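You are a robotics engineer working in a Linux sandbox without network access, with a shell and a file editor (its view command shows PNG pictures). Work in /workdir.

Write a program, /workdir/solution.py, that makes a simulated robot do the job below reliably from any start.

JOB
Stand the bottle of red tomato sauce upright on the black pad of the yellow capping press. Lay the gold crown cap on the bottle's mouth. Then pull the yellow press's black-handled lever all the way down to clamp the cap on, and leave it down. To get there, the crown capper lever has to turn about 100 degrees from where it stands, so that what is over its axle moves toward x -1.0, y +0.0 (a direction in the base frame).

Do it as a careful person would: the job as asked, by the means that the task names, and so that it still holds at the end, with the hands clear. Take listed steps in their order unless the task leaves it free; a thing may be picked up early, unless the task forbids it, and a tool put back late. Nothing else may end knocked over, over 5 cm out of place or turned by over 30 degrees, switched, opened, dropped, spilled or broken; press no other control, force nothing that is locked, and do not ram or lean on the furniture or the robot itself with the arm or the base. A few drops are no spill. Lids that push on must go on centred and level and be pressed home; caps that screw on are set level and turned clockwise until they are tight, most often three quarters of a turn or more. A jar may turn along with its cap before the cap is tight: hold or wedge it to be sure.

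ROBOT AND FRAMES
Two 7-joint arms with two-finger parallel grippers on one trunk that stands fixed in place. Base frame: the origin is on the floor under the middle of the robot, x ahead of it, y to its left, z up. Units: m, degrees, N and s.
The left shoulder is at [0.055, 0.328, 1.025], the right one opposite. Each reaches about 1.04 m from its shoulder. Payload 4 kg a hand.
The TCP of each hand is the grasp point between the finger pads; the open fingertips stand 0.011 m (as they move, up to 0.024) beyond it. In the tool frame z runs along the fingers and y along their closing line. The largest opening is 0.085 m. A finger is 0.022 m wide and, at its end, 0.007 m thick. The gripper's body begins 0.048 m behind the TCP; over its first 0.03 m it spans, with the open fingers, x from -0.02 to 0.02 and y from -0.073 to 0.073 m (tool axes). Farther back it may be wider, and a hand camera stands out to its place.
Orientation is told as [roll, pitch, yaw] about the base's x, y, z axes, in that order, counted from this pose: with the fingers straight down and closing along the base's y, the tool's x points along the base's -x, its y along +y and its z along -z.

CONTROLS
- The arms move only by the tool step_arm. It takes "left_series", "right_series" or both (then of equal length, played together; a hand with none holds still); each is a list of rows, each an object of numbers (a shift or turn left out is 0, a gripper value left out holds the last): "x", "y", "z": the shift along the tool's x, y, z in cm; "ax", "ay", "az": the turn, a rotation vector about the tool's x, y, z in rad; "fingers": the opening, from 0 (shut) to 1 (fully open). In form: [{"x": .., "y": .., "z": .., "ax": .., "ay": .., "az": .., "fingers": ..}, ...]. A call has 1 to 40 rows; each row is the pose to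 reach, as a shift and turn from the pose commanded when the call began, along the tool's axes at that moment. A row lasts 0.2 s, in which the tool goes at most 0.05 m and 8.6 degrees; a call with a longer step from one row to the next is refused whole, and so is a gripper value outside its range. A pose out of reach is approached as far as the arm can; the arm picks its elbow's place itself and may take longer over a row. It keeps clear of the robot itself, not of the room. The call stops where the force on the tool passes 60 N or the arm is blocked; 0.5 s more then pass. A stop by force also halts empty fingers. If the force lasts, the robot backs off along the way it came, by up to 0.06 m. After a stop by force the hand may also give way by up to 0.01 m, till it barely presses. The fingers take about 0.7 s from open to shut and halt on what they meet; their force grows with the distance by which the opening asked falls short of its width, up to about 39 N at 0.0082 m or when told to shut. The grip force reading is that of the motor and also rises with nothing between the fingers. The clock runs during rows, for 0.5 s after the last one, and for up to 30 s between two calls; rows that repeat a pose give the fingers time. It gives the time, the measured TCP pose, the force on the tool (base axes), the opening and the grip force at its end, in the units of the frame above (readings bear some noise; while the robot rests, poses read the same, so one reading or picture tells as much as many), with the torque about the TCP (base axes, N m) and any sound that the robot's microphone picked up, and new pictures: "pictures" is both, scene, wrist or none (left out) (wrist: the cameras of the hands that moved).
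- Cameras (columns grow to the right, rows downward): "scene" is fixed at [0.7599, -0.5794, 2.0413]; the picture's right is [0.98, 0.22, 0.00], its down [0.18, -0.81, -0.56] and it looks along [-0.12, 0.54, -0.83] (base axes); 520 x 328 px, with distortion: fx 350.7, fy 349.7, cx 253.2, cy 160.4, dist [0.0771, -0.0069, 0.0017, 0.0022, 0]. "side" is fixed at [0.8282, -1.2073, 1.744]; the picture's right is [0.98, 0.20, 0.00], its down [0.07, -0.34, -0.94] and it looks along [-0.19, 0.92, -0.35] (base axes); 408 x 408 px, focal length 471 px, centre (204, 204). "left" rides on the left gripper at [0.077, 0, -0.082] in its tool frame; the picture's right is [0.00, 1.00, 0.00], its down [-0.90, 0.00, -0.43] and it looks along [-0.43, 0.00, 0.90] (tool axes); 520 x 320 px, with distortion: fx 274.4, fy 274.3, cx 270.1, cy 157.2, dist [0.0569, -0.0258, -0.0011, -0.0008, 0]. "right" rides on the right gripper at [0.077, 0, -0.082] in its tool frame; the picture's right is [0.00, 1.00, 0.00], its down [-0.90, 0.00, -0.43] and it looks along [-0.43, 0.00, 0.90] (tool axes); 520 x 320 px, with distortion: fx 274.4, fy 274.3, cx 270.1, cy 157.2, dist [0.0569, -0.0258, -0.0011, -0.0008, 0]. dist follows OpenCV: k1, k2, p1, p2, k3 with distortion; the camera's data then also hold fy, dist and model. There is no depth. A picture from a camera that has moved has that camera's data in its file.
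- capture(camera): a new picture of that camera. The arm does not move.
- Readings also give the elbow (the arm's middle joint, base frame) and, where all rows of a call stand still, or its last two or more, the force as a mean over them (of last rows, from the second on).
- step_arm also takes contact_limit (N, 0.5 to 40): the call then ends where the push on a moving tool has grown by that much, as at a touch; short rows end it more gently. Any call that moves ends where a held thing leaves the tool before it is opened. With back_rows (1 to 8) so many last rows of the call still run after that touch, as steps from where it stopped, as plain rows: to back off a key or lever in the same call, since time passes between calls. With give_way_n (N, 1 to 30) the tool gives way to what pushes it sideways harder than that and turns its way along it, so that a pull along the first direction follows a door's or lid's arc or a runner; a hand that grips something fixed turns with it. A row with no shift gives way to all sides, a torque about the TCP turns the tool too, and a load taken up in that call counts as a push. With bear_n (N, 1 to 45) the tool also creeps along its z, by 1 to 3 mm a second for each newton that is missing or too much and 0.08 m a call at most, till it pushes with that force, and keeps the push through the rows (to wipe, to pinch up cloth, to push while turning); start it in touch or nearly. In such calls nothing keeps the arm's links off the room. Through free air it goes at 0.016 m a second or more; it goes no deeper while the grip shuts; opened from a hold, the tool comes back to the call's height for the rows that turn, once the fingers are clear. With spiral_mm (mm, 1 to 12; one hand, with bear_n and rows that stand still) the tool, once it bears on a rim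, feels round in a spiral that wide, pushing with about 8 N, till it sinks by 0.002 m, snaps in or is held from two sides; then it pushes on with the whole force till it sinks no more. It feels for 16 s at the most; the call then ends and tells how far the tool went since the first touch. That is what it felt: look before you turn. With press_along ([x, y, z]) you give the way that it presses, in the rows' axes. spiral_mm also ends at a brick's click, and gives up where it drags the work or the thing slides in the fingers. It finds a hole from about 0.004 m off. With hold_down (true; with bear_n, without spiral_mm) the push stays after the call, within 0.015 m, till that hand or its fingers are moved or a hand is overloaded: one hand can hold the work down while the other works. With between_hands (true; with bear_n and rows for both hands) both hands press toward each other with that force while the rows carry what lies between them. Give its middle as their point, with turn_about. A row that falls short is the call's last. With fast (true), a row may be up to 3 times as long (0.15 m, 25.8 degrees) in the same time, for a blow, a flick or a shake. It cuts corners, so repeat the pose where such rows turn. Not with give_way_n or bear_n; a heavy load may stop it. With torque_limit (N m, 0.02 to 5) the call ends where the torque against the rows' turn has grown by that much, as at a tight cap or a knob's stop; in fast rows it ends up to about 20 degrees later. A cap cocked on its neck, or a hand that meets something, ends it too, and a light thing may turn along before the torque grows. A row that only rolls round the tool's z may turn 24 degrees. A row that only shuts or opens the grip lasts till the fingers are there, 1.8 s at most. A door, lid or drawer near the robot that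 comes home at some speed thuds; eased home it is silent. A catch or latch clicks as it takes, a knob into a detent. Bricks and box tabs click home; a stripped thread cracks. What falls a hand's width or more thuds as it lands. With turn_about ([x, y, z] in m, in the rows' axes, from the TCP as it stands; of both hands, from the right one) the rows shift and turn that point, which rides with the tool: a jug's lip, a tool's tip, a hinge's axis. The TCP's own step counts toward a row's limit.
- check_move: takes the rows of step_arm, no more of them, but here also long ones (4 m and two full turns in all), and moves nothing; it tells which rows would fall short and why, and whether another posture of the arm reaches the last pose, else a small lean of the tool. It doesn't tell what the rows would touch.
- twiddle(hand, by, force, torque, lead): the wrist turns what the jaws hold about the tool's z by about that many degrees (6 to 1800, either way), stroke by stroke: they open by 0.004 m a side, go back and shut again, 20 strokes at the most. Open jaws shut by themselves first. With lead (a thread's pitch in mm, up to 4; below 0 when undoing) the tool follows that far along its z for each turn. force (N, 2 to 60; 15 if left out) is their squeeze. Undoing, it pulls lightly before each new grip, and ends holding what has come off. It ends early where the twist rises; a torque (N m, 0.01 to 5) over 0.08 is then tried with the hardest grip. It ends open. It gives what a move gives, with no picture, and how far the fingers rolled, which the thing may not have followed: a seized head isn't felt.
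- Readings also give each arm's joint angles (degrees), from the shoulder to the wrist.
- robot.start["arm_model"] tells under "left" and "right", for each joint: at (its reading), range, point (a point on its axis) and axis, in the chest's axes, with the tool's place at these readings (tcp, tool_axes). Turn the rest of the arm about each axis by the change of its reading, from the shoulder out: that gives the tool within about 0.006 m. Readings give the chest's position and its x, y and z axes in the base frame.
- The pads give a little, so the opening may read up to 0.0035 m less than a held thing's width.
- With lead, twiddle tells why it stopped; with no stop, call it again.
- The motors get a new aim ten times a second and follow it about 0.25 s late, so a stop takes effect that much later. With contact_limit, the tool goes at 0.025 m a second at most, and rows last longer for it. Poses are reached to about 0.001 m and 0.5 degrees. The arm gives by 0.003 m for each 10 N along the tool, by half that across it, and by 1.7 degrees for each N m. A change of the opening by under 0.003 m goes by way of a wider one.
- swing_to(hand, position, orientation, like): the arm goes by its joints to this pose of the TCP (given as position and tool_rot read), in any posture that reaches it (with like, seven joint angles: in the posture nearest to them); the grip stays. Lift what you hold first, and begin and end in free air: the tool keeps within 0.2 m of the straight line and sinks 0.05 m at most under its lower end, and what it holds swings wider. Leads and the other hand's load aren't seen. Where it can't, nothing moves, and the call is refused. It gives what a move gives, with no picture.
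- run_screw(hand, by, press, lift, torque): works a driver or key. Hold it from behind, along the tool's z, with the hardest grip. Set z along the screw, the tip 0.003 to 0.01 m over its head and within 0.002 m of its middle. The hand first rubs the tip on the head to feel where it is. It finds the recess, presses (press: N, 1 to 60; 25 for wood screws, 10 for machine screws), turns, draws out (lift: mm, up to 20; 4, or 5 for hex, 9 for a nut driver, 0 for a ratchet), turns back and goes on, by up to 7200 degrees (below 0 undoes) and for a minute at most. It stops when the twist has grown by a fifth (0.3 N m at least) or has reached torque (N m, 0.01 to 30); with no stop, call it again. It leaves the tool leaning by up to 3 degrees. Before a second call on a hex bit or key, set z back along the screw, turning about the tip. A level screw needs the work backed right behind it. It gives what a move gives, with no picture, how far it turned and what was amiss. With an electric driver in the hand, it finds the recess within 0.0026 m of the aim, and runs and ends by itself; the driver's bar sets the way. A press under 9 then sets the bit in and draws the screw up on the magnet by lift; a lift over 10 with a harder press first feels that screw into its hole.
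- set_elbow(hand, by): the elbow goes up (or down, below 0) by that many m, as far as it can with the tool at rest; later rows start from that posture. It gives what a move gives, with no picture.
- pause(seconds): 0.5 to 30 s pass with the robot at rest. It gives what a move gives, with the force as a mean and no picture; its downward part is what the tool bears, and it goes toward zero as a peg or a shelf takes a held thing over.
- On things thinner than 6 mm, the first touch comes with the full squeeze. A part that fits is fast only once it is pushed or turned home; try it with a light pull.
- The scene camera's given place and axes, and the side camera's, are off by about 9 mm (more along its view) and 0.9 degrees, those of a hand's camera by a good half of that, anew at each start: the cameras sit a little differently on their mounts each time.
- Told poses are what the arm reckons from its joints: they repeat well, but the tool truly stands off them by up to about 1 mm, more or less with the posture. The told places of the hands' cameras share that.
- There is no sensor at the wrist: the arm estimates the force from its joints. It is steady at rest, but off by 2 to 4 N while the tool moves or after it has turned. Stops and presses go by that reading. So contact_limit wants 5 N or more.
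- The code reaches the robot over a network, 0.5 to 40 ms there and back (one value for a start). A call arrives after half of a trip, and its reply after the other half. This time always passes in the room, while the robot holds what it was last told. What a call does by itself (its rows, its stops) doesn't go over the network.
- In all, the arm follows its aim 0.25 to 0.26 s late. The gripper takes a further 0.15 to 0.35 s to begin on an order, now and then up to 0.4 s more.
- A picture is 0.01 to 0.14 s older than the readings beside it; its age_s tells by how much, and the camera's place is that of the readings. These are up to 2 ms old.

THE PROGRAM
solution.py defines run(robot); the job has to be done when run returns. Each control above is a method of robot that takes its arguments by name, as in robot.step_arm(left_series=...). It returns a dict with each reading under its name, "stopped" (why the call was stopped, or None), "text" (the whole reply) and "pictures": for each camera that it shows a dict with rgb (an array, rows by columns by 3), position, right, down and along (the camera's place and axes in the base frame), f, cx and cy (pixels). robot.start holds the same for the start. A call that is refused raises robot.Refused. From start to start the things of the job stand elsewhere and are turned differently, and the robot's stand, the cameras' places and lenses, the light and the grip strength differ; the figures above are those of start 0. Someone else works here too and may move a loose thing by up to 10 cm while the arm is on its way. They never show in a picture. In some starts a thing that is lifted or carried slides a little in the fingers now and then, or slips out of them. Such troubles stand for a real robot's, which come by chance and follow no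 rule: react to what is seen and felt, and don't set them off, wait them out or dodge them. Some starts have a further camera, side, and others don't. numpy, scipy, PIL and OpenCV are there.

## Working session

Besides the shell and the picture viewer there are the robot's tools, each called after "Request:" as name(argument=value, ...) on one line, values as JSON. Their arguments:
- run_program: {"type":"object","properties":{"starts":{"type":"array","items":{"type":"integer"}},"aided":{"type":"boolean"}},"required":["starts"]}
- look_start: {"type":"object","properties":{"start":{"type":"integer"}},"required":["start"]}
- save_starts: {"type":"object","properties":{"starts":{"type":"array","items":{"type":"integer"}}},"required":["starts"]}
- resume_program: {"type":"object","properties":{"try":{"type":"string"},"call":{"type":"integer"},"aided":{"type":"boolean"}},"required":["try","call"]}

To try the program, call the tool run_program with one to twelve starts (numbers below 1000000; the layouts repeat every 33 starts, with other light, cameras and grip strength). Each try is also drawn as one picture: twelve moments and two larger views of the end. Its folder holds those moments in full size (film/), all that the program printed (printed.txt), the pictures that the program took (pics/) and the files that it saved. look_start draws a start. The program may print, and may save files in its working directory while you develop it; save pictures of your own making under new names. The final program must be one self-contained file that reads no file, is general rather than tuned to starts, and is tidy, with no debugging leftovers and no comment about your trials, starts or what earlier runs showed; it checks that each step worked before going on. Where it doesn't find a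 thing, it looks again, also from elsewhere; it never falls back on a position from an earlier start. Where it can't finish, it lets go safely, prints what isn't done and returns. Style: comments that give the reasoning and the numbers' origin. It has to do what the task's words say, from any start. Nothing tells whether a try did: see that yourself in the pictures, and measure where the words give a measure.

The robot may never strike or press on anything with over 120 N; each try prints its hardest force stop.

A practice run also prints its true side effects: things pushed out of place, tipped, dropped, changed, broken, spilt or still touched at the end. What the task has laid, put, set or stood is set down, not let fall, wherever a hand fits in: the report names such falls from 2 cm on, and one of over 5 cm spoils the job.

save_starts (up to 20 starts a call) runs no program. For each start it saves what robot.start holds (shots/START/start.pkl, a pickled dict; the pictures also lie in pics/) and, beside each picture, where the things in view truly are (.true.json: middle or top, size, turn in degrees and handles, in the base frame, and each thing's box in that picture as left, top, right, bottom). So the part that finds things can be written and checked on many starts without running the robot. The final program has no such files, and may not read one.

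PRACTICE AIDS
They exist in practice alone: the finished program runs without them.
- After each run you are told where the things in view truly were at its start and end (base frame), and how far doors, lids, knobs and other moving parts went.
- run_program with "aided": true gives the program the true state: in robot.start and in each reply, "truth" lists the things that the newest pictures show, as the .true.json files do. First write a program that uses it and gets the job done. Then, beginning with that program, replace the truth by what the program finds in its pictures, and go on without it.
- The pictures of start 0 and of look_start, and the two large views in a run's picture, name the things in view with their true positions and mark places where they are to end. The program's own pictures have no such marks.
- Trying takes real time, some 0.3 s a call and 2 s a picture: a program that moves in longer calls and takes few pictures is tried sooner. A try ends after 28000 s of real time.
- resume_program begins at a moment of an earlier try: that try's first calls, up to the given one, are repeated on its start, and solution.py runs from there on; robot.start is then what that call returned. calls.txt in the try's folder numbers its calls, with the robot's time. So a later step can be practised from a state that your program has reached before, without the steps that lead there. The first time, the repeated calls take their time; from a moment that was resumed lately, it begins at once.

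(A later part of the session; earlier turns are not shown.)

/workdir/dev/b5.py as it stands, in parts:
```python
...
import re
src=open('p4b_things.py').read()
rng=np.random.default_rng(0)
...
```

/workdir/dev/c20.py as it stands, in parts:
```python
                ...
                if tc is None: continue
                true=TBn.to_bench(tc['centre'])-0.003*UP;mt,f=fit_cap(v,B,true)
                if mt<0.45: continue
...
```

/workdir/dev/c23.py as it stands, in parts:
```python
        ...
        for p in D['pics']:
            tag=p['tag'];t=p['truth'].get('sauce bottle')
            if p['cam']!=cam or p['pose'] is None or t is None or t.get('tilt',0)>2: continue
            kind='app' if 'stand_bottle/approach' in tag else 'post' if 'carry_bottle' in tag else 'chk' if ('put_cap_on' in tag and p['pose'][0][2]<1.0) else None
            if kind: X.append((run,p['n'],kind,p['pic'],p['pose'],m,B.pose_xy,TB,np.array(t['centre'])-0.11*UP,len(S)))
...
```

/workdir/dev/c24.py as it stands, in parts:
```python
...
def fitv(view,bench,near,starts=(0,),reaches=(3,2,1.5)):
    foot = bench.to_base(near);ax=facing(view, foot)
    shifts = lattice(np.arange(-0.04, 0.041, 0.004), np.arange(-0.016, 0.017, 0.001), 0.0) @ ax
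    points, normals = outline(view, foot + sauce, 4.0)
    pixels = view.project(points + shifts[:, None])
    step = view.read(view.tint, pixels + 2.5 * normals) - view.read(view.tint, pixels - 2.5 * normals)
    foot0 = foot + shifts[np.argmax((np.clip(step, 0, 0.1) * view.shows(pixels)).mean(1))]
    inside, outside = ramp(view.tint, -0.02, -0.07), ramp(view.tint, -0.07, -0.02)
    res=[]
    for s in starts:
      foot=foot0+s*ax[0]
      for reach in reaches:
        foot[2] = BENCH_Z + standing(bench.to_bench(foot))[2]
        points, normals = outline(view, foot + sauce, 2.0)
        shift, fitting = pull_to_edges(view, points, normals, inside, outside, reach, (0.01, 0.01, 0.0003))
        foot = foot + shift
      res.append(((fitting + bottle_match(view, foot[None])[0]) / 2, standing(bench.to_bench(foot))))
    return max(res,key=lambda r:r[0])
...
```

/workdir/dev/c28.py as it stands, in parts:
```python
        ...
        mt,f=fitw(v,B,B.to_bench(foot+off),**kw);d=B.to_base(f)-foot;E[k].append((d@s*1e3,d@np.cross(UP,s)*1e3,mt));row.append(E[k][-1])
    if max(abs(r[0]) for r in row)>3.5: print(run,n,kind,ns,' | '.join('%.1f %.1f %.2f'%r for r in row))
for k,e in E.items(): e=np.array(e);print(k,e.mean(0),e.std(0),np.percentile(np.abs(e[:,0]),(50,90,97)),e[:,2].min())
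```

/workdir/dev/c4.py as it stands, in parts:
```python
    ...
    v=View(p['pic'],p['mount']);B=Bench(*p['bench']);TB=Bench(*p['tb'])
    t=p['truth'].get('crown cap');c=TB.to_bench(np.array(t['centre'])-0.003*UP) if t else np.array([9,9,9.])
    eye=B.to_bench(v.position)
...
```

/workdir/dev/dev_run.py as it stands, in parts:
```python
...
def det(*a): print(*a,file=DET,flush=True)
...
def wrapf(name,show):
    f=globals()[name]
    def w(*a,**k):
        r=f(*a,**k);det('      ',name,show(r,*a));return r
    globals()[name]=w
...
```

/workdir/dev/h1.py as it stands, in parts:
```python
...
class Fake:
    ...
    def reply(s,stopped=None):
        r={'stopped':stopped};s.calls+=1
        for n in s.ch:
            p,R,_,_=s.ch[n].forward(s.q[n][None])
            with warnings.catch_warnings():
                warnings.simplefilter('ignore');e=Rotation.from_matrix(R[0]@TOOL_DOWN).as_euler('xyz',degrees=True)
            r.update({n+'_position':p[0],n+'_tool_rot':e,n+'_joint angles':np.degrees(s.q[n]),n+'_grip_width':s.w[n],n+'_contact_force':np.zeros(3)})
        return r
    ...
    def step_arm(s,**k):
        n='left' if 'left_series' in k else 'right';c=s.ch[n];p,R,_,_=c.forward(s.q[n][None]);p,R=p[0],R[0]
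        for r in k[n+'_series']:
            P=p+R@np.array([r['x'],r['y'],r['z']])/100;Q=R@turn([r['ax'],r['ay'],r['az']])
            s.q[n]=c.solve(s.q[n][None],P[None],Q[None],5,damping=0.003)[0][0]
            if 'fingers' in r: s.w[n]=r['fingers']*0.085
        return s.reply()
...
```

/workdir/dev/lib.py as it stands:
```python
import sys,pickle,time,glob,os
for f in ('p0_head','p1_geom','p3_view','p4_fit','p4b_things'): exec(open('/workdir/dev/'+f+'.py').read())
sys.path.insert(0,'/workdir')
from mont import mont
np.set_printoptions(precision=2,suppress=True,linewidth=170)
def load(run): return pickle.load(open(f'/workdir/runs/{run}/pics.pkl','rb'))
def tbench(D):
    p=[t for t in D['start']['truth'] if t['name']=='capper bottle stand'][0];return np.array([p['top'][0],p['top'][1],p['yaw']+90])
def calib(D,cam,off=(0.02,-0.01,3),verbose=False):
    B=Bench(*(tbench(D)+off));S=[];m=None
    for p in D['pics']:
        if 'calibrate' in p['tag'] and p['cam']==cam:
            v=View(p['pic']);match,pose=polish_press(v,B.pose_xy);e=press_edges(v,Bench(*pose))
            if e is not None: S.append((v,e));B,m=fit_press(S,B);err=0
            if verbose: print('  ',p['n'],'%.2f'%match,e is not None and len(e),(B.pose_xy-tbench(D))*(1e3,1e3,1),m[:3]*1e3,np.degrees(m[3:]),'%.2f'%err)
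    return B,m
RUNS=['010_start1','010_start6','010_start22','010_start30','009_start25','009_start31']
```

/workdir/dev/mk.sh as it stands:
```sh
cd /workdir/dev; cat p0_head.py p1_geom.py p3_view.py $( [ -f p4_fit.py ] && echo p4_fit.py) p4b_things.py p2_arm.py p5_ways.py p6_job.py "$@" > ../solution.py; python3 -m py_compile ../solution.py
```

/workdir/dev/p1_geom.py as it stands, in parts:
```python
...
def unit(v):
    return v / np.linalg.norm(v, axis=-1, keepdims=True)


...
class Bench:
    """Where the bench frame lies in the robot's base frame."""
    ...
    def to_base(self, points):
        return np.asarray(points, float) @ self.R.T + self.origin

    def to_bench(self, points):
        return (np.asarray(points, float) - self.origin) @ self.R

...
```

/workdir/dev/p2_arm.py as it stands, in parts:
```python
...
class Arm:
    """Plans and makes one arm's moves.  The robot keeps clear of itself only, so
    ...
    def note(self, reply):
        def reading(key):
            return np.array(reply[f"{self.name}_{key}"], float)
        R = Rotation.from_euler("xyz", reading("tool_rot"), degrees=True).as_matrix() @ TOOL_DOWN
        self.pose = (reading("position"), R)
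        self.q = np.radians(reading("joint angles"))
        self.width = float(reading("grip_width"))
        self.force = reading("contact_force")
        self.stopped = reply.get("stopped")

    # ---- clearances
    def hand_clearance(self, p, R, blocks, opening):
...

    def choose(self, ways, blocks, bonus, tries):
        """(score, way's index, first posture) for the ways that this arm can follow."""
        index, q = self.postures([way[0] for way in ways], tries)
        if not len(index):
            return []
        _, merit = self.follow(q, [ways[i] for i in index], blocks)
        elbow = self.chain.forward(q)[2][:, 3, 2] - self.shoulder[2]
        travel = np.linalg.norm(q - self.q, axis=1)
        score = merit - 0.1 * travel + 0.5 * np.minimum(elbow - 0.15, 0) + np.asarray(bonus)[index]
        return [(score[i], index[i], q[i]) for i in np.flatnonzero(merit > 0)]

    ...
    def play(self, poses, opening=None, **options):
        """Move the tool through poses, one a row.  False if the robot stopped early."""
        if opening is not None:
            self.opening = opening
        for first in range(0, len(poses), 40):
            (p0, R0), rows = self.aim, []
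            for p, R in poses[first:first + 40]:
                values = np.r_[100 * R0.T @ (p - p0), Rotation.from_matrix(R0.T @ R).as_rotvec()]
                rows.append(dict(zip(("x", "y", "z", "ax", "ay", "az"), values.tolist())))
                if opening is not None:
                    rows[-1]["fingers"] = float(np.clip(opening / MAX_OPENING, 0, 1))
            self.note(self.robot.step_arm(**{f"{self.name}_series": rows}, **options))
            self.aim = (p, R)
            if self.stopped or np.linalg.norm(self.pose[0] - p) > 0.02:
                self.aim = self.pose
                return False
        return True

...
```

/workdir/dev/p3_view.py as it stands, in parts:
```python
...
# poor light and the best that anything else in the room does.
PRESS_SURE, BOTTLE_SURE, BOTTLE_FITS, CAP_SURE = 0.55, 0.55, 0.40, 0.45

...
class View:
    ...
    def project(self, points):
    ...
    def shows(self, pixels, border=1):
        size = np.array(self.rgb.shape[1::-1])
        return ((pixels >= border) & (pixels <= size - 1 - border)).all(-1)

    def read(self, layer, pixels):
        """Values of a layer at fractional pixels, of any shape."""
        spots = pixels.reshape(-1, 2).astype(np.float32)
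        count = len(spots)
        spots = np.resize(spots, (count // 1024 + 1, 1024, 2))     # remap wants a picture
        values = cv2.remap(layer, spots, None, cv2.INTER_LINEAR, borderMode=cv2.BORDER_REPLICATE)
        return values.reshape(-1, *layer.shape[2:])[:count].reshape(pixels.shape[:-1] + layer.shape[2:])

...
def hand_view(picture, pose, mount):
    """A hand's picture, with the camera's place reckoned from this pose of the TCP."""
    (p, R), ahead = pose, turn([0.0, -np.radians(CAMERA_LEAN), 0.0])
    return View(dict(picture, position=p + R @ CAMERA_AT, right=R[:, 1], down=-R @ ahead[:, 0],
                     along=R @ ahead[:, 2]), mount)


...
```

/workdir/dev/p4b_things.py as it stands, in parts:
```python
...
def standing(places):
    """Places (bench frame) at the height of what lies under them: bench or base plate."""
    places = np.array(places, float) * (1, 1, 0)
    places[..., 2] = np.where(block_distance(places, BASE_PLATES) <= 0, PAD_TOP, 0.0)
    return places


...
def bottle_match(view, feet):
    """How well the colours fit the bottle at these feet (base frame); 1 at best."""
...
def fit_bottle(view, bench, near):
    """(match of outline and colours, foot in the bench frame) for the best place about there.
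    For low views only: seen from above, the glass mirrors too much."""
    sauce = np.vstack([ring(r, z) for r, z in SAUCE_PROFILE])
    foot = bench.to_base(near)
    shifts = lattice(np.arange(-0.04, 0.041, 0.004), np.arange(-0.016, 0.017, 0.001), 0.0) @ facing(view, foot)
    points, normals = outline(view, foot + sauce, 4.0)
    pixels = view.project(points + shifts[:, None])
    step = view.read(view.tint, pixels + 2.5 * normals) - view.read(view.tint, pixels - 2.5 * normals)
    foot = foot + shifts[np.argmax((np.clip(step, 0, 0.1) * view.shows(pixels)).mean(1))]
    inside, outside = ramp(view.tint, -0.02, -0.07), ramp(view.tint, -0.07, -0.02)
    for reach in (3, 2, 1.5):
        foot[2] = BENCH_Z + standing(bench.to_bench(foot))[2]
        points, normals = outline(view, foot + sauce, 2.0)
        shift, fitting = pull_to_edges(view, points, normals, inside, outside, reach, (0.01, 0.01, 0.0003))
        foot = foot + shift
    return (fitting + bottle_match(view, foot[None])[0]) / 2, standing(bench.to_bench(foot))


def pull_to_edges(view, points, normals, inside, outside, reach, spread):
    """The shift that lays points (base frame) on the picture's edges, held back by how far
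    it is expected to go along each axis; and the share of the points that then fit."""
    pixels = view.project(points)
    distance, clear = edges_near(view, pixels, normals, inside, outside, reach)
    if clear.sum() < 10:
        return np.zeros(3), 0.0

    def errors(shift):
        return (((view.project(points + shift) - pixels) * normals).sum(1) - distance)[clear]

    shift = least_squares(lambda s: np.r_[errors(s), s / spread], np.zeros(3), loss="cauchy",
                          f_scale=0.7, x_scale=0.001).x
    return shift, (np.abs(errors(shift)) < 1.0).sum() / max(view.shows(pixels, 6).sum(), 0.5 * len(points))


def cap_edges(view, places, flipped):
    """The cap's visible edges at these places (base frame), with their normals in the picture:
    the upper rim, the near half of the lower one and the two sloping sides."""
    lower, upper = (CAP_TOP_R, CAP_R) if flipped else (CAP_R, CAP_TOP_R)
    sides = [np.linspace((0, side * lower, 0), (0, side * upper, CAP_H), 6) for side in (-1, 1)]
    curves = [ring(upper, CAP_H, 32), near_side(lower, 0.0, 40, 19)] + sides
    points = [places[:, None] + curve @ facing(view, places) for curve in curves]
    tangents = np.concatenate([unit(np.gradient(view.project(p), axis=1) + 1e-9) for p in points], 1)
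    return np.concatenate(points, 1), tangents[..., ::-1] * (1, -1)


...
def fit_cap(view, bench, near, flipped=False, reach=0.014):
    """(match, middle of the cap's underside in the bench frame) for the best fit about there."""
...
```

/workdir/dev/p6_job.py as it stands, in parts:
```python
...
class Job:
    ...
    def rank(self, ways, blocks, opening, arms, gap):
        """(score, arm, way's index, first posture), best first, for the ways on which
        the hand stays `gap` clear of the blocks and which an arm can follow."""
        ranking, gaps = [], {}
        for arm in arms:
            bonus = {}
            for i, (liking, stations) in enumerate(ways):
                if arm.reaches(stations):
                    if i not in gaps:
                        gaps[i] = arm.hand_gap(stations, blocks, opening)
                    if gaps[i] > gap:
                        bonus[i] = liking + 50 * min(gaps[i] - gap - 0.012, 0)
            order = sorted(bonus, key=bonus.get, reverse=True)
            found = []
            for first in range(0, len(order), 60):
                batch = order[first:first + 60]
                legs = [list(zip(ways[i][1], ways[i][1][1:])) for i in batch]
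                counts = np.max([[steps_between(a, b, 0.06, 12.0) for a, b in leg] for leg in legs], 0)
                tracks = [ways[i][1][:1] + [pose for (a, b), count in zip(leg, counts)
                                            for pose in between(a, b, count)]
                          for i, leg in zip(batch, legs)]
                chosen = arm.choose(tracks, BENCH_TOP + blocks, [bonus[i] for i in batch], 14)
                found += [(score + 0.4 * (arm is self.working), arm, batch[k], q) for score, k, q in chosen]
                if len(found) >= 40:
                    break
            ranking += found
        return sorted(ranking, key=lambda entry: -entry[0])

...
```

```bash
cd /workdir/dev; python3 - <<'EOF'
s=open('p4b_things.py').read()
old=s[s.index('    def errors(shift):\n        return (((view.project(points + shift)'):s.index('def cap_edges')]
new='''    def errors(shift):
        return (((view.project(points + shift) - pixels) * normals).sum(1) - distance)[clear]

    def costs(shift):       # an edge counts less and less as it lies over 0.7 pixels off
        e = errors(shift) / 0.7
        return np.r_[0.7 * np.sign(e) * np.sqrt(np.log1p(e * e)), shift / spread]

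    shift = least_squares(costs, np.zeros(3), x_scale=0.001).x
    return shift, (np.abs(errors(shift)) < 1.0).sum() / max(view.shows(pixels, 6).sum(), 0.5 * len(points))


'''
s=s.replace(old,new).replace('(0.01, 0.01, 0.0003)','(0.01, 0.01, 0.0005)')
open('p4b_things.py','w').write(s)
EOF
cat > c29.py <<'EOF'
from c24 import *
rng=np.random.default_rng(0);T=[];F=[]
for run,n,kind,pic,pose,m,Bp,TB,foot,ns in X:
  v=hand_view(pic,pose,m);B=Bench(*Bp);f0=B.to_bench(foot)
  mt,f=fit_bottle(v,B,f0);c=bottle_match(v,B.to_base(f)[None])[0];T.append((mt,2*mt-c,c,run,n,kind))
  for rep in range(8):
    a=rng.uniform(-np.pi,np.pi);near=f0+rng.uniform(0.05,0.25)*np.array([np.cos(a),np.sin(a),0])
    if rep==0: near=np.array([COLUMN_X,CORKER_Y,0])
    if (B.to_base(near)-v.position)@v.axes[:,2]<0.1: continue
    mt,f=fit_bottle(v,B,standing(near))
    d=f-f0
    if np.linalg.norm(d[:2])>0.02: c=bottle_match(v,B.to_base(f)[None])[0];F.append((mt,2*mt-c,c,run,n,(d*1e3).round(),np.linalg.norm(B.to_base(f)-v.position).round(2)))
for t in sorted(T)[:10]: print('%.2f %.2f %.2f'%t[:3],t[3:])
print()
for t in sorted(F,key=lambda t:-t[0])[:16]: print('%.2f %.2f %.2f'%t[:3],t[3:])
EOF
python3 c29.py
```

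```text
0.44 0.29 0.58 ('020_start29', 132, 'chk')
0.44 0.29 0.60 ('020_start58', 156, 'chk')
0.48 0.28 0.67 ('020_start29', 57, 'app')
0.48 0.39 0.56 ('015_start3', 30, 'app')
0.49 0.48 0.49 ('020_start32', 113, 'app')
0.49 0.35 0.62 ('020_start32', 57, 'app')
0.49 0.32 0.66 ('015_start8', 47, 'app')
0.50 0.36 0.63 ('015_start8', 34, 'app')
0.50 0.36 0.64 ('020_start32', 71, 'app')
0.51 0.37 0.64 ('015_start2', 31, 'app')

0.70 0.45 0.95 ('020_start26', 83, array([21.,  2., -0.]), np.float64(0.26))
0.69 0.42 0.95 ('016_start14', 79, array([28.,  1., -0.]), np.float64(0.28))
0.67 0.37 0.98 ('019_start21', 64, array([19., 17.,  0.]), np.float64(0.31))
0.59 0.27 0.90 ('020_start29', 99, array([35.,  7., -0.]), np.float64(0.23))
0.58 0.22 0.95 ('015_start6', 72, array([38., -5., -0.]), np.float64(0.24))
0.53 0.21 0.85 ('015_start5', 70, array([ 24., -36.,  -0.]), np.float64(0.29))
0.51 0.52 0.50 ('016_start19', 35, array([140.,  18.,   0.]), np.float64(0.4))
0.49 0.46 0.53 ('016_start19', 31, array([114.,   7.,   0.]), np.float64(0.38))
0.49 0.46 0.53 ('016_start19', 31, array([114.,   7.,   0.]), np.float64(0.38))
0.49 0.40 0.59 ('016_start19', 71, array([108.,  47.,  -0.]), np.float64(0.34))
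0.49 0.29 0.70 ('016_start9', 36, array([51., 16.,  0.]), np.float64(0.33))
0.45 0.25 0.65 ('020_start58', 97, array([-25., -10.,  -0.]), np.float64(0.23))
0.45 0.20 0.69 ('020_start29', 55, array([ 24., -60.,   0.]), np.float64(0.33))
0.45 0.54 0.36 ('019_start23', 56, array([112., -48.,   0.]), np.float64(0.31))
0.45 0.53 0.37 ('014_start0', 55, array([195., -28., -10.]), np.float64(0.43))
0.44 0.28 0.59 ('019_start16', 70, array([63., -9., -0.]), np.float64(0.3))
```

```bash
cd /workdir/dev; sed -i 's/if np.linalg.norm(d\[:2\])>0.02:/if abs(wrap(heading(B.to_base(f)-v.position)-heading(foot-v.position)))>np.degrees(0.04\/np.linalg.norm((foot-v.position)[:2])):/; s/range(8)/range(14)/' c29.py; python3 c29.py | tail -16
```

```text
0.35 0.63 0.08 ('015_start1', 39, array([245., 480.,   0.]), np.float64(0.78))
0.34 0.49 0.18 ('016_start15', 33, array([ 66., 407.,  10.]), np.float64(0.58))
0.33 0.46 0.20 ('015_start3', 60, array([ 80., 278.,  -0.]), np.float64(0.42))
0.33 0.45 0.20 ('019_start22', 87, array([ 87., 283.,  -0.]), np.float64(0.44))
0.32 0.44 0.20 ('020_start27', 82, array([ 91., 286.,  -0.]), np.float64(0.43))
0.30 0.43 0.17 ('016_start18', 57, array([ 84., 283.,  -0.]), np.float64(0.43))
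0.30 0.41 0.19 ('020_start29', 113, array([ 91., 289.,  -0.]), np.float64(0.43))
0.29 0.30 0.27 ('020_start27', 119, array([100., 292.,  -0.]), np.float64(0.45))
0.28 0.52 0.05 ('015_start1', 35, array([238., 471.,   0.]), np.float64(0.76))
0.27 0.29 0.26 ('019_start31', 76, array([-79., 126.,   0.]), np.float64(0.22))
0.27 0.34 0.20 ('019_start22', 87, array([-35., 187., -10.]), np.float64(0.29))
0.27 0.35 0.19 ('016_start15', 29, array([ 63., 404.,  10.]), np.float64(0.57))
0.26 0.36 0.15 ('019_start16', 70, array([ 95., 285.,  -0.]), np.float64(0.44))
0.25 0.34 0.15 ('015_start6', 86, array([ 86., 284.,  -0.]), np.float64(0.43))
0.25 0.40 0.09 ('019_start21', 66, array([-81., 156.,  10.]), np.float64(0.27))
0.24 0.20 0.29 ('015_start6', 86, array([-109.,  132.,  -10.]), np.float64(0.2))
```

```bash
cd /workdir/dev; python3 - <<'EOF'
s=open('p4b_things.py').read()
s=s.replace('''    return (fitting + bottle_match(view, foot[None])[0]) / 2, standing(bench.to_bench(foot))
''','''    # The corker's red column gives as good an outline, but its colours match by 0.3 at most.
    colours = bottle_match(view, foot[None])[0]
    return (fitting + colours) / 2 if colours > 0.37 else 0.0, standing(bench.to_bench(foot))
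''')
open('p4b_things.py','w').write(s)
s=open('p3_view.py').read()
s=s.replace('0.55, 0.55, 0.40, 0.45','0.55, 0.55, 0.33, 0.45')
open('p3_view.py','w').write(s)
s=open('c23.py').read()
s=s.replace("t=p['truth'].get('sauce bottle')","t=p['truth'].get('crown cap')").replace("kind='app' if 'stand_bottle/approach' in tag else 'post' if 'carry_bottle' in tag else 'chk' if ('put_cap_on' in tag and p['pose'][0][2]<1.0) else None","kind='cap' if 'lay_cap/approach' in tag else 'on' if ('put_cap_on' in tag and p['pose'][0][2]>1.05) else 'srch' if 'search_cap' in tag else None").replace('0.11*UP','0.003*UP').replace('bdata','cdata')
open('c30.py','w').write(s)
EOF
python3 c30.py; cat > c31.py <<'EOF'
from lib import *
X=pickle.load(open('cdata.pkl','rb'))
src=open('old/v6/p4b_things.py').read();old=src[src.index('def pull_to_edges'):src.index('def cap_edges')]
new_pull=pull_to_edges;exec(old);old_pull=pull_to_edges
def mk(sz): return lambda *a:new_pull(*a[:-1],(0.005,0.005,sz))
V={'old':old_pull,'0.5':mk(0.0005),'1':mk(0.001),'2':mk(0.002)}
E={k:[] for k in V};rng=np.random.default_rng(0)
for run,n,kind,pic,pose,m,Bp,TB,foot,ns in X:
  v=hand_view(pic,pose,m);B=Bench(*Bp);s=unit((foot-v.position)*(1,1,0))
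  if not v.shows(v.project(foot)[None],12)[0] or np.linalg.norm(foot-v.position)>0.36: continue
  row=[];off=rng.normal(size=3)*(0.002,0.002,0);near=B.to_bench(foot+off);near[2]=Bench(*TB).to_bench(foot)[2]
  for k,f in V.items():
    pull_to_edges=f;mt,p=fit_cap(v,B,near);d=B.to_base(p)-foot;E[k].append((d@s*1e3,d@np.cross(UP,s)*1e3,mt,kind=='on',ns));row.append(E[k][-1][:3])
  if max(np.hypot(*r[:2]) for r in row)>3.5 or min(r[2] for r in row)<0.5: print(run,n,kind,ns,' | '.join('%.1f %.1f %.2f'%r for r in row))
for k,e in E.items():
  e=np.array(e)
  for on in(0,1):
    g=e[(e[:,3]==on)&(e[:,2]>0.45)];print(k,on,len(g),g.mean(0)[:3],g.std(0)[:3],np.percentile(np.hypot(g[:,0],g[:,1]),(50,90,97)))
EOF
python3 c31.py
```

```text
016_start13 right no fingers
016_start15 left no fingers
207
015_start6 106 on 4 3.5 -0.4 0.67 | 3.5 -0.4 0.67 | 3.5 -0.4 0.67 | 3.5 -0.4 0.67
015_start6 111 on 4 4.5 -0.1 0.60 | 4.5 -0.1 0.60 | 4.5 -0.1 0.60 | 4.5 -0.1 0.60
015_start6 115 cap 4 0.7 0.1 0.41 | 0.7 0.1 0.41 | 0.7 0.1 0.41 | 0.7 0.1 0.41
015_start6 121 srch 4 -1.5 0.1 0.34 | -1.5 0.1 0.34 | -1.5 0.1 0.34 | -1.5 0.1 0.34
016_start11 72 srch 4 0.3 2.1 0.44 | 0.3 2.1 0.44 | 0.3 2.1 0.44 | 0.3 2.1 0.44
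016_start13 66 srch 4 7.0 2.3 0.66 | 7.0 2.3 0.66 | 7.0 2.3 0.66 | 7.0 2.3 0.66
016_start14 88 srch 4 -3.2 -1.9 0.67 | -3.2 -1.9 0.67 | -3.2 -1.9 0.67 | -3.2 -1.9 0.67
016_start17 75 cap 4 -0.7 -6.0 0.87 | -0.7 -6.0 0.87 | -0.7 -6.0 0.87 | -0.7 -6.0 0.87
020_start27 96 cap 8 -4.5 7.8 0.24 | -4.5 7.8 0.24 | -4.5 7.8 0.24 | -4.5 7.8 0.24
020_start27 125 on 8 4.4 0.3 0.65 | 4.4 0.3 0.65 | 4.4 0.3 0.65 | 4.4 0.3 0.65
020_start30 83 srch 7 -5.0 -1.9 0.50 | -5.0 -1.9 0.50 | -5.0 -1.9 0.50 | -5.0 -1.9 0.50
020_start64 98 srch 8 -1.1 0.1 0.46 | -1.1 0.1 0.46 | -1.1 0.1 0.46 | -1.1 0.1 0.46
old 0 127 [ 0.08 -0.11  0.74] [1.19 1.02 0.1 ] [0.84 2.29 3.3 ]
old 1 61 [ 0.46 -0.05  0.7 ] [1.37 0.76 0.07] [1.02 2.38 3.7 ]
0.5 0 127 [ 0.08 -0.11  0.74] [1.19 1.02 0.1 ] [0.84 2.29 3.3 ]
0.5 1 61 [ 0.46 -0.05  0.7 ] [1.37 0.76 0.07] [1.02 2.38 3.7 ]
1 0 127 [ 0.08 -0.11  0.74] [1.19 1.02 0.1 ] [0.84 2.29 3.3 ]
1 1 61 [ 0.46 -0.05  0.7 ] [1.37 0.76 0.07] [1.02 2.38 3.7 ]
2 0 127 [ 0.08 -0.11  0.74] [1.19 1.02 0.1 ] [0.84 2.29 3.3 ]
2 1 61 [ 0.46 -0.05  0.7 ] [1.37 0.76 0.07] [1.02 2.38 3.7 ]
```

```bash
cd /workdir/dev; sed -i 's/^from lib import \*/from lib import *\nimport lib/; s/    pull_to_edges=f;/    lib.pull_to_edges=f;/' c31.py; python3 c31.py
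```

```text
015_start6 106 on 4 3.6 -0.4 0.67 | 1.9 -0.6 0.60 | 3.5 -0.4 0.67 | 3.7 -0.4 0.68
015_start6 111 on 4 4.5 -0.1 0.60 | 4.5 -0.1 0.60 | 4.5 -0.1 0.60 | 4.5 -0.1 0.60
015_start6 115 cap 4 -2.8 0.2 0.31 | 1.6 0.2 0.40 | 0.7 0.1 0.41 | -1.2 0.1 0.39
015_start6 121 srch 4 2.2 -0.8 0.37 | -0.4 0.1 0.33 | -1.5 0.1 0.34 | -4.0 0.0 0.33
015_start7 91 srch 4 -2.5 0.0 0.50 | -3.0 0.1 0.50 | -2.6 0.1 0.50 | -1.8 0.1 0.50
016_start11 72 srch 4 0.4 2.1 0.44 | 0.1 2.1 0.44 | 0.3 2.1 0.44 | 0.7 2.1 0.45
016_start12 64 srch 4 -7.4 -1.5 0.64 | -5.6 -1.7 0.63 | -2.6 -1.8 0.62 | -7.4 -1.5 0.64
016_start12 70 cap 4 -5.5 -1.4 0.70 | -4.8 -1.3 0.70 | -2.9 -1.3 0.70 | -5.5 -1.4 0.70
016_start12 72 cap 4 -6.1 -1.5 0.78 | -3.0 -1.1 0.84 | -1.6 -1.1 0.84 | -6.1 -1.5 0.78
016_start12 84 on 4 -2.6 -1.1 0.77 | -4.7 -1.1 0.74 | -3.0 -1.1 0.77 | -2.7 -1.1 0.77
016_start13 66 srch 4 5.7 2.3 0.66 | 7.3 2.3 0.65 | 7.0 2.3 0.66 | 6.3 2.3 0.66
016_start14 88 srch 4 -3.2 -1.9 0.68 | -3.2 -1.9 0.68 | -3.2 -1.9 0.67 | -3.1 -1.9 0.67
016_start14 143 cap 4 0.4 -2.5 0.80 | 2.7 -2.5 0.79 | 1.5 -2.5 0.80 | 0.5 -2.5 0.80
016_start17 75 cap 4 -0.7 -6.0 0.87 | -0.7 -6.0 0.87 | -0.7 -6.0 0.87 | -0.6 -6.0 0.87
020_start27 96 cap 8 -4.5 7.8 0.24 | -5.0 7.7 0.24 | -4.5 7.8 0.24 | -3.6 7.7 0.28
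020_start27 125 on 8 4.4 0.3 0.65 | 4.5 0.3 0.65 | 4.4 0.3 0.65 | 4.4 0.3 0.65
020_start30 83 srch 7 -4.9 -1.9 0.50 | -5.5 -1.9 0.49 | -5.0 -1.9 0.50 | -4.4 -1.9 0.49
020_start64 98 srch 8 -1.0 0.1 0.46 | -1.3 0.1 0.46 | -1.1 0.1 0.46 | -0.5 0.1 0.45
old 0 127 [ 0.02 -0.11  0.74] [1.42 1.02 0.1 ] [0.79 2.35 5.79]
old 1 61 [ 0.45 -0.05  0.7 ] [1.37 0.75 0.07] [1.01 2.37 3.76]
0.5 0 127 [-0.02 -0.11  0.74] [1.52 1.02 0.1 ] [0.87 2.74 5.14]
0.5 1 61 [ 0.54 -0.05  0.7 ] [1.48 0.76 0.07] [1.18 2.47 4.54]
1 0 127 [ 0.08 -0.11  0.74] [1.19 1.02 0.1 ] [0.84 2.29 3.3 ]
1 1 61 [ 0.46 -0.05  0.7 ] [1.37 0.76 0.07] [1.02 2.38 3.7 ]
2 0 127 [ 0.06 -0.11  0.74] [1.42 1.02 0.1 ] [0.79 2.24 5.78]
2 1 61 [ 0.44 -0.06  0.7 ] [1.37 0.75 0.07] [0.99 2.38 3.9 ]
```

```bash
cd /workdir; cat > solution.py <<'EOF'
import numpy as np
def run(robot):
    def show(tag,r): print(tag,r['left_position'],r['left_tool_rot'],r.get('stopped'),[k for k in r if not k.startswith(('left','right'))],[l for l in r['text'].split('\n') if ':' not in l[:22]])
    # straight up and away from the bench, beyond reach
    show('out',robot.step_arm(left_series=[dict(z=-3.0*k) for k in range(1,25)]))
    show('same',robot.step_arm(left_series=[dict(z=0)]*2))
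    show('back 5',robot.step_arm(left_series=[dict(z=2.5),dict(z=5)]))
EOF
```

```text
(no output)
```

Request:
run_program(starts=[0], aided=true)

```text
start 0: the program ran to its end; ended at 4 s after 3 calls; force stops 0; side effects: none; picture: runs/023_start0/film.png
truly, at the start (base frame, m): sauce bottle middle [0.773, -0.282, 0.97], turned -47.0 degrees; capper bottle stand top [0.786, -0.09, 0.87], turned -90.0 degrees; crown cap middle [0.693, 0.232, 0.863], turned 123.0 degrees; first sauce bottle mouth top [0.773, -0.282, 1.08], turned -47.0 degrees; crown capper lever middle [0.84, -0.134, 1.407], turned to 0.0 degrees (shut 0.0, open 105.0); preserve jar middle [0.321, 0.766, 1.17], turned 2.0 degrees
truly, at the end (base frame, m): sauce bottle middle [0.773, -0.282, 0.97], turned -47.0 degrees; capper bottle stand top [0.786, -0.09, 0.87], turned -90.0 degrees; crown cap middle [0.693, 0.232, 0.863], turned 123.0 degrees; first sauce bottle mouth top [0.773, -0.282, 1.08], turned -47.0 degrees; crown capper lever middle [0.84, -0.134, 1.407], turned to 0.0 degrees (shut 0.0, open 105.0); preserve jar middle [0.321, 0.766, 1.17], turned 2.0 degrees
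truly, parts that move: crown capper lever turns from 0 (shut) to 105 (open) degrees: 0 at the start, 0 to 0 on the way, 0 at the end
out [0.3734, 0.3355, 1.2742] [0.0, 0.1, 0.0] None ['stopped', 'text', 'time_s', 'chest position', 'chest axes', 'truth', 'pictures'] ['left hand out of reach, approached as far as the arm can: row 5 (row 5: joint 6 at its end (1 is at the shoulder); short by 0.005 m and 0.0 degrees)', "left joints allow a turn about the tool's z of: [340.0, -10.0]"]
same [0.3735, 0.3354, 1.274] [0.0, 0.1, 0.0] None ['stopped', 'text', 'time_s', 'chest position', 'chest axes', 'truth', 'pictures'] ["left joints allow a turn about the tool's z of: [340.0, -10.0]"]
back 5 [0.3729, 0.3354, 1.2239] [-0.1, 0.1, 0.0] None ['stopped', 'text', 'time_s', 'chest position', 'chest axes', 'truth', 'pictures'] ["left joints allow a turn about the tool's z of: [340.0, -30.0]"]
```

```bash
cd /workdir/dev; python3 - <<'EOF'
s=open('p2_arm.py').read()
s=s.replace('''        self.stopped = reply.get("stopped")
''','''        self.stopped = reply.get("stopped")
        self.short = "out of reach" in reply.get("text", "")
''')
s=s.replace('''        """Move the tool through poses, one a row.  False if the robot stopped early."""''','''        """Move the tool through poses, one a row.  False if it doesn't get to the last.  Rows
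        count from the commanded pose, the aim, which a stop puts back to the measured one."""''')
s=s.replace('''            self.aim = (p, R)
            if self.stopped or np.linalg.norm(self.pose[0] - p) > 0.02:
                self.aim = self.pose
                return False
''','''            self.aim = self.pose if self.stopped or self.short else (p, R)
            if self.stopped or self.short or np.linalg.norm(self.pose[0] - p) > 0.02:
                return False
''')
s=s.replace('''    def choose(self, ways, blocks, bonus, tries):''','''    def strain(self, poses):
        """How far the poses lie beyond the 0.93 m to which the shoulder holds out the full
        bottle; at 1 m it has only 3 N to spare, and the bottle drags till it is nearer."""
        return max(max(np.linalg.norm((p - self.shoulder)[:2]) for p, _ in poses) - 0.93, 0.0)

    def choose(self, ways, blocks, bonus, tries):''')
open('p2_arm.py','w').write(s)
s=open('p6_job.py').read()
s=s.replace('''                        bonus[i] = liking + 50 * min(gaps[i] - gap - 0.012, 0)
''','''                        bonus[i] = (liking + 50 * min(gaps[i] - gap - 0.012, 0)
                                    - 12 * (self.done == 0) * arm.strain(stations))
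''')
open('p6_job.py','w').write(s)
EOF
cat >> dev_run.py <<'EOF'
_pl=Arm.play
def pl(self,poses,*a,**k):
    ok=_pl(self,poses,*a,**k)
    if not ok and not self.stopped: print('   MISS #%d'%LOG.n,'short' if self.short else '',((self.pose[0]-poses[-1][0])*1e3).round(),[fr.name for fr in traceback.extract_stack()[-4:-1]])
    return ok
Arm.play=pl
wrapf('finger_edges',lambda r,*a:r and len(r[1]))
EOF
cat > dev_blind.py <<'EOF'

# ---- dev: fixed cameras useless at first; cap turned over once on purpose
_sp=spot_press;_n=[0]
def spot_press(view):
    m,p=_sp(view)
    if view.focal[0]>300: m=0.1
    det('   spot_press %.2f'%m,p);return m,p
_mc=Job.measure_cap;_forced=[True]
def mc(self,view,near):
    r=_mc(self,view,near)
    if _forced[0] and r is not None: self.flipped=True
    return r
Job.measure_cap=mc
_tc=Job.turn_cap_over
def tc(self,*a):
    _tc(self,*a);_forced[0]=False
Job.turn_cap_over=tc
EOF
sh mk.sh dev_log.py dev_run.py dev_blind.py; cat ../rs.py | head -30
```

```text
import sys,re,glob,os
# one-line summaries of runs
for pat in sys.argv[1:]:
  for d in sorted(glob.glob('/workdir/runs/%s*'%pat),key=lambda d:(d.split('_')[0],int(d.split('start')[-1]))):
    if not os.path.exists(d+'/detail.txt'): continue
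    L=open(d+'/detail.txt').read().split('\n');o=[];prev=''
    for i,l in enumerate(L):
        l=re.sub(r'\s+',' ',l).replace('[ ','[')
        if ' calibrate ' in l: o.append('cal'+l.split('calibrate ')[1][0]+re.search(r'\[.*\]|None',l).group(0))
        if ' look_at' in l: o.append('L')
        if ' approach None' in l: o.append('APP!')
        if 'measure_bottle' in l or 'measure_cap' in l: prev=l
        if 'measure_bottle None' in l: o.append('b?')
        if 'measure_bottle' in l and 'carry_cap True' in ' '.join(L[i-5:i]): o.append('chk'+(re.search(r'err (\[.*?\])',l) or ['',''])[1])
        if 'measure_cap None' in l: o.append('c?')
        if 'carry_bottle (' in l or 'put_cap_on (' in l:
            m=re.search(r'true (\[.*?\])',prev);e=re.search(r'err (\[.*?\])',prev)
            o.append(('B' if 'bottle' in l.split('(')[0] else 'C')+(m.group(1).replace('.','') if m else '?')+'e'+(e.group(1) if e else ''))
        if 'carry_cap False' in l: o.append('DROP')
        if 'slide_cap (' in l: o.append('SLIDE')
        if 'turn_cap_over (' in l: o.append('TURN')
        if 'pressed to' in l: o.append('P'+l.split()[2])
        if 'STOP' in l and 'as much as' not in l: o.append('STOP!')
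        if 'SOUND' in l: o.append('snd')
    print(os.path.basename(d).replace('start',''),' '.join(o),'|',open(d+'/printed.txt').read().strip()[-160:].replace('\n',' / '))
```

Request:
run_program(starts=[0,2,16], aided=true)

```text
start 0: the program ran to its end; ended at 407 s after 234 calls; force stops 0; side effects: none; picture: runs/024_start0/film.png
truly, at the start (base frame, m): sauce bottle middle [0.773, -0.282, 0.97], turned -47.0 degrees; capper bottle stand top [0.786, -0.09, 0.87], turned -90.0 degrees; crown cap middle [0.693, 0.232, 0.863], turned 123.0 degrees; first sauce bottle mouth top [0.773, -0.282, 1.08], turned -47.0 degrees; crown capper lever middle [0.84, -0.134, 1.407], turned to 0.0 degrees (shut 0.0, open 105.0); preserve jar middle [0.321, 0.766, 1.17], turned 2.0 degrees
truly, at the end (base frame, m): sauce bottle middle [0.787, -0.09, 0.98], turned -18.0 degrees; crown cap middle [0.628, 0.358, 0.875], turned -60.0 degrees; first sauce bottle mouth top [0.787, -0.09, 1.09], turned -18.0 degrees; crown capper lever middle [0.84, -0.134, 1.407], turned to 0.0 degrees (shut 0.0, open 105.0); preserve jar middle [0.321, 0.766, 1.17], turned 2.0 degrees
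truly, parts that move: crown capper lever turns from 0 (shut) to 105 (open) degrees: 0 at the start, 0 to 0 on the way, 0 at the end; crown capper ram slides from 0 (shut) to 88 (open) mm: 0 at the start, 0 to 0 on the way, 0 at the end; bottle corker ram slides from 0 (shut) to 100 (open) mm: 0 at the start, 0 to 0 on the way, 0 at the end; bottling bench cap drawer slides from 0 (shut) to 234 (open) mm: 0 at the start, 0 to 0 on the way, 0 at the end; bottling bench cork drawer slides from 0 (shut) to 234 (open) mm: 0 at the start, 0 to 0 on the way, 0 at the end; bottle corker lever turns from 0 (shut) to 105 (open) degrees: 0 at the start, 0 to 0 on the way, 0 at the end; left balance pan slides from 0 (shut) to 20 (open) mm: 0 at the start, 0 to 0 on the way, 0 at the end; bottling bench label drawer slides from 0 (shut) to 234 (open) mm: 0 at the start, 0 to 0 on the way, 0 at the end
   MISS #1 short [-1. -1. -8.] ['find_press', 'look_around', 'go']
   STOP #143 t=247 lay_cap/carry_cap/pl stopped in row 23 (left hand): the held thing left the tool; the commanded pose is now the measured one [[2.7, 2.4, 2.5]]
Not done: lay the cap on its mouth; pull the lever down (the cap is not to be found on the bench).
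calls 234 cpu 26

start 2: the program ran to its end; ended at 229 s after 144 calls; force stops 0; side effects: none; picture: runs/024_start2/film.png
truly, at the start (base frame, m): sauce bottle middle [0.686, 0.206, 0.97], turned -82.0 degrees; capper bottle stand top [0.586, 0.56, 0.87], turned -90.0 degrees; crown cap middle [0.445, 0.683, 0.863], turned 130.0 degrees; first sauce bottle mouth top [0.686, 0.206, 1.08], turned -82.0 degrees; crown capper lever middle [0.64, 0.516, 1.407], turned to 0.0 degrees (shut 0.0, open 105.0); soap block middle [0.526, -0.26, 0.879], turned -10.0 degrees; crown capper ram middle [0.586, 0.56, 1.243], slid to 0.0 (shut 0.0, open 0.088); brass weight middle [0.486, -0.15, 0.868], turned -90.0 degrees; brass weight middle [0.536, 0.1, 0.891], turned -90.0 degrees; brass weight middle [0.536, -0.11, 0.871], turned -90.0 degrees; brass weight middle [0.536, -0.07, 0.874], turned -90.0 degrees; bottling bench cap drawer middle [0.561, 0.4, 0.752], slid to 0.0 (shut 0.0, open 0.234); brass weight middle [0.536, 0.03, 0.883], turned -90.0 degrees; brass weight middle [0.536, -0.025, 0.878], turned -90.0 degrees
truly, at the end (base frame, m): sauce bottle middle [0.588, 0.559, 0.98], turned -55.0 degrees; capper bottle stand top [0.586, 0.56, 0.87], turned -90.0 degrees; crown cap middle [0.435, 0.691, 0.863], turned -143.0 degrees; first sauce bottle mouth top [0.588, 0.559, 1.09], turned -55.0 degrees; crown capper lever middle [0.64, 0.516, 1.407], turned to 0.0 degrees (shut 0.0, open 105.0); soap block middle [0.526, -0.26, 0.879], turned -10.0 degrees; crown capper ram middle [0.586, 0.56, 1.243], slid to 0.0 (shut 0.0, open 0.088); brass weight middle [0.486, -0.15, 0.868], turned -90.0 degrees; brass weight middle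 [0.536, 0.1, 0.891], turned -90.0 degrees; brass weight middle [0.536, -0.11, 0.871], turned -90.0 degrees; brass weight middle [0.536, -0.07, 0.874], turned -90.0 degrees; bottling bench cap drawer middle [0.561, 0.4, 0.752], slid to 0.0 (shut 0.0, open 0.234); brass weight middle [0.536, 0.03, 0.883], turned -90.0 degrees; brass weight middle [0.536, -0.025, 0.878], turned -90.0 degrees
truly, parts that move: crown capper lever turns from 0 (shut) to 105 (open) degrees: 0 at the start, 0 to 0 on the way, 0 at the end; crown capper ram slides from 0 (shut) to 88 (open) mm: 0 at the start, 0 to 0 on the way, 0 at the end; bottling bench cap drawer slides from 0 (shut) to 234 (open) mm: 0 at the start, 0 to 0 on the way, 0 at the end; wine tap turns from 0 (shut) to 90 (open) degrees: 0 at the start, 0 to 0 on the way, 0 at the end; bottle corker ram slides from 0 (shut) to 100 (open) mm: 0 at the start, 0 to 0 on the way, 0 at the end; bottling bench cork drawer slides from 0 (shut) to 234 (open) mm: 0 at the start, 0 to 0 on the way, 0 at the end; left balance pan slides from 0 (shut) to 20 (open) mm: 0 at the start, 0 to 0 on the way, 0 at the end; balance beam turns from 0 (shut) to 8 (open) degrees: 0 at the start, 0 to 0 on the way, 0 at the end
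   MISS #1 short [-0. -1. -7.] ['find_press', 'look_around', 'go']
Not done: lay the cap on its mouth; pull the lever down (no arm finds a clear way for the cap).
calls 144 cpu 15

start 16: the program ran to its end; ended at 212 s after 137 calls; force stops 0; side effects: none; picture: runs/024_start16/film.png
truly, at the start (base frame, m): sauce bottle middle [0.429, -0.718, 0.97], turned 3.0 degrees; capper bottle stand top [0.61, -0.636, 0.87], turned 180.0 degrees; crown cap middle [0.553, -0.511, 0.863], turned 92.0 degrees; first sauce bottle mouth top [0.429, -0.718, 1.08], turned 3.0 degrees; crown capper lever middle [0.566, -0.69, 1.407], turned to 0.0 degrees (shut 0.0, open 105.0); brass weight middle [0.15, -0.586, 0.891], turned 180.0 degrees; left balance pan middle [0.085, -0.836, 0.966], slid to 0.0 (shut 0.0, open 0.02); brass weight middle [0.08, -0.586, 0.883], turned -180.0 degrees; brass weight middle [0.025, -0.586, 0.878], turned 180.0 degrees; balance beam middle [-0.04, -0.837, 0.934], turned to 0.0 degrees (shut 0.0, open 8.0); right balance pan middle [-0.165, -0.836, 0.966], slid to 0.0 (shut 0.0, open 0.02); bottling bench label drawer middle [0.01, -0.611, 0.752], slid to 0.0 (shut 0.0, open 0.234)
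truly, at the end (base frame, m): sauce bottle middle [0.609, -0.636, 0.98], turned 3.0 degrees; capper bottle stand top [0.61, -0.636, 0.87], turned 180.0 degrees; crown cap middle [0.417, -0.497, 0.863], turned 24.0 degrees; first sauce bottle mouth top [0.609, -0.636, 1.09], turned 3.0 degrees; crown capper lever middle [0.566, -0.69, 1.407], turned to 0.0 degrees (shut 0.0, open 105.0); brass weight middle [0.15, -0.586, 0.891], turned 180.0 degrees; left balance pan middle [0.085, -0.836, 0.966], slid to 0.0 (shut 0.0, open 0.02); brass weight middle [0.08, -0.586, 0.883], turned -180.0 degrees; brass weight middle [0.025, -0.586, 0.878], turned 180.0 degrees; balance beam middle [-0.04, -0.837, 0.934], turned to 0.0 degrees (shut 0.0, open 8.0); right balance pan middle [-0.165, -0.836, 0.966], slid to 0.0 (shut 0.0, open 0.02); bottling bench label drawer middle [0.01, -0.611, 0.752], slid to 0.0 (shut 0.0, open 0.234)
truly, parts that move: crown capper lever turns from 0 (shut) to 105 (open) degrees: 0 at the start, 0 to 0 on the way, 0 at the end; left balance pan slides from 0 (shut) to 20 (open) mm: 0 at the start, 0 to 0 on the way, 0 at the end; balance beam turns from 0 (shut) to 8 (open) degrees: 0 at the start, 0 to 0 on the way, 0 at the end; right balance pan slides from 0 (shut) to 20 (open) mm: 0 at the start, 0 to 0 on the way, 0 at the end; bottling bench label drawer slides from 0 (shut) to 234 (open) mm: 0 at the start, 0 to 0 on the way, 0 at the end; crown capper ram slides from 0 (shut) to 88 (open) mm: 0 at the start, 0 to 0 on the way, 0 at the end; bottle corker ram slides from 0 (shut) to 100 (open) mm: 0 at the start, 0 to 0 on the way, 0 at the end; bottling bench cap drawer slides from 0 (shut) to 234 (open) mm: 0 at the start, 0 to 0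 on the way, 0 at the end
Not done: lay the cap on its mouth; pull the lever down (no arm finds a clear way for the cap).
calls 137 cpu 19
```

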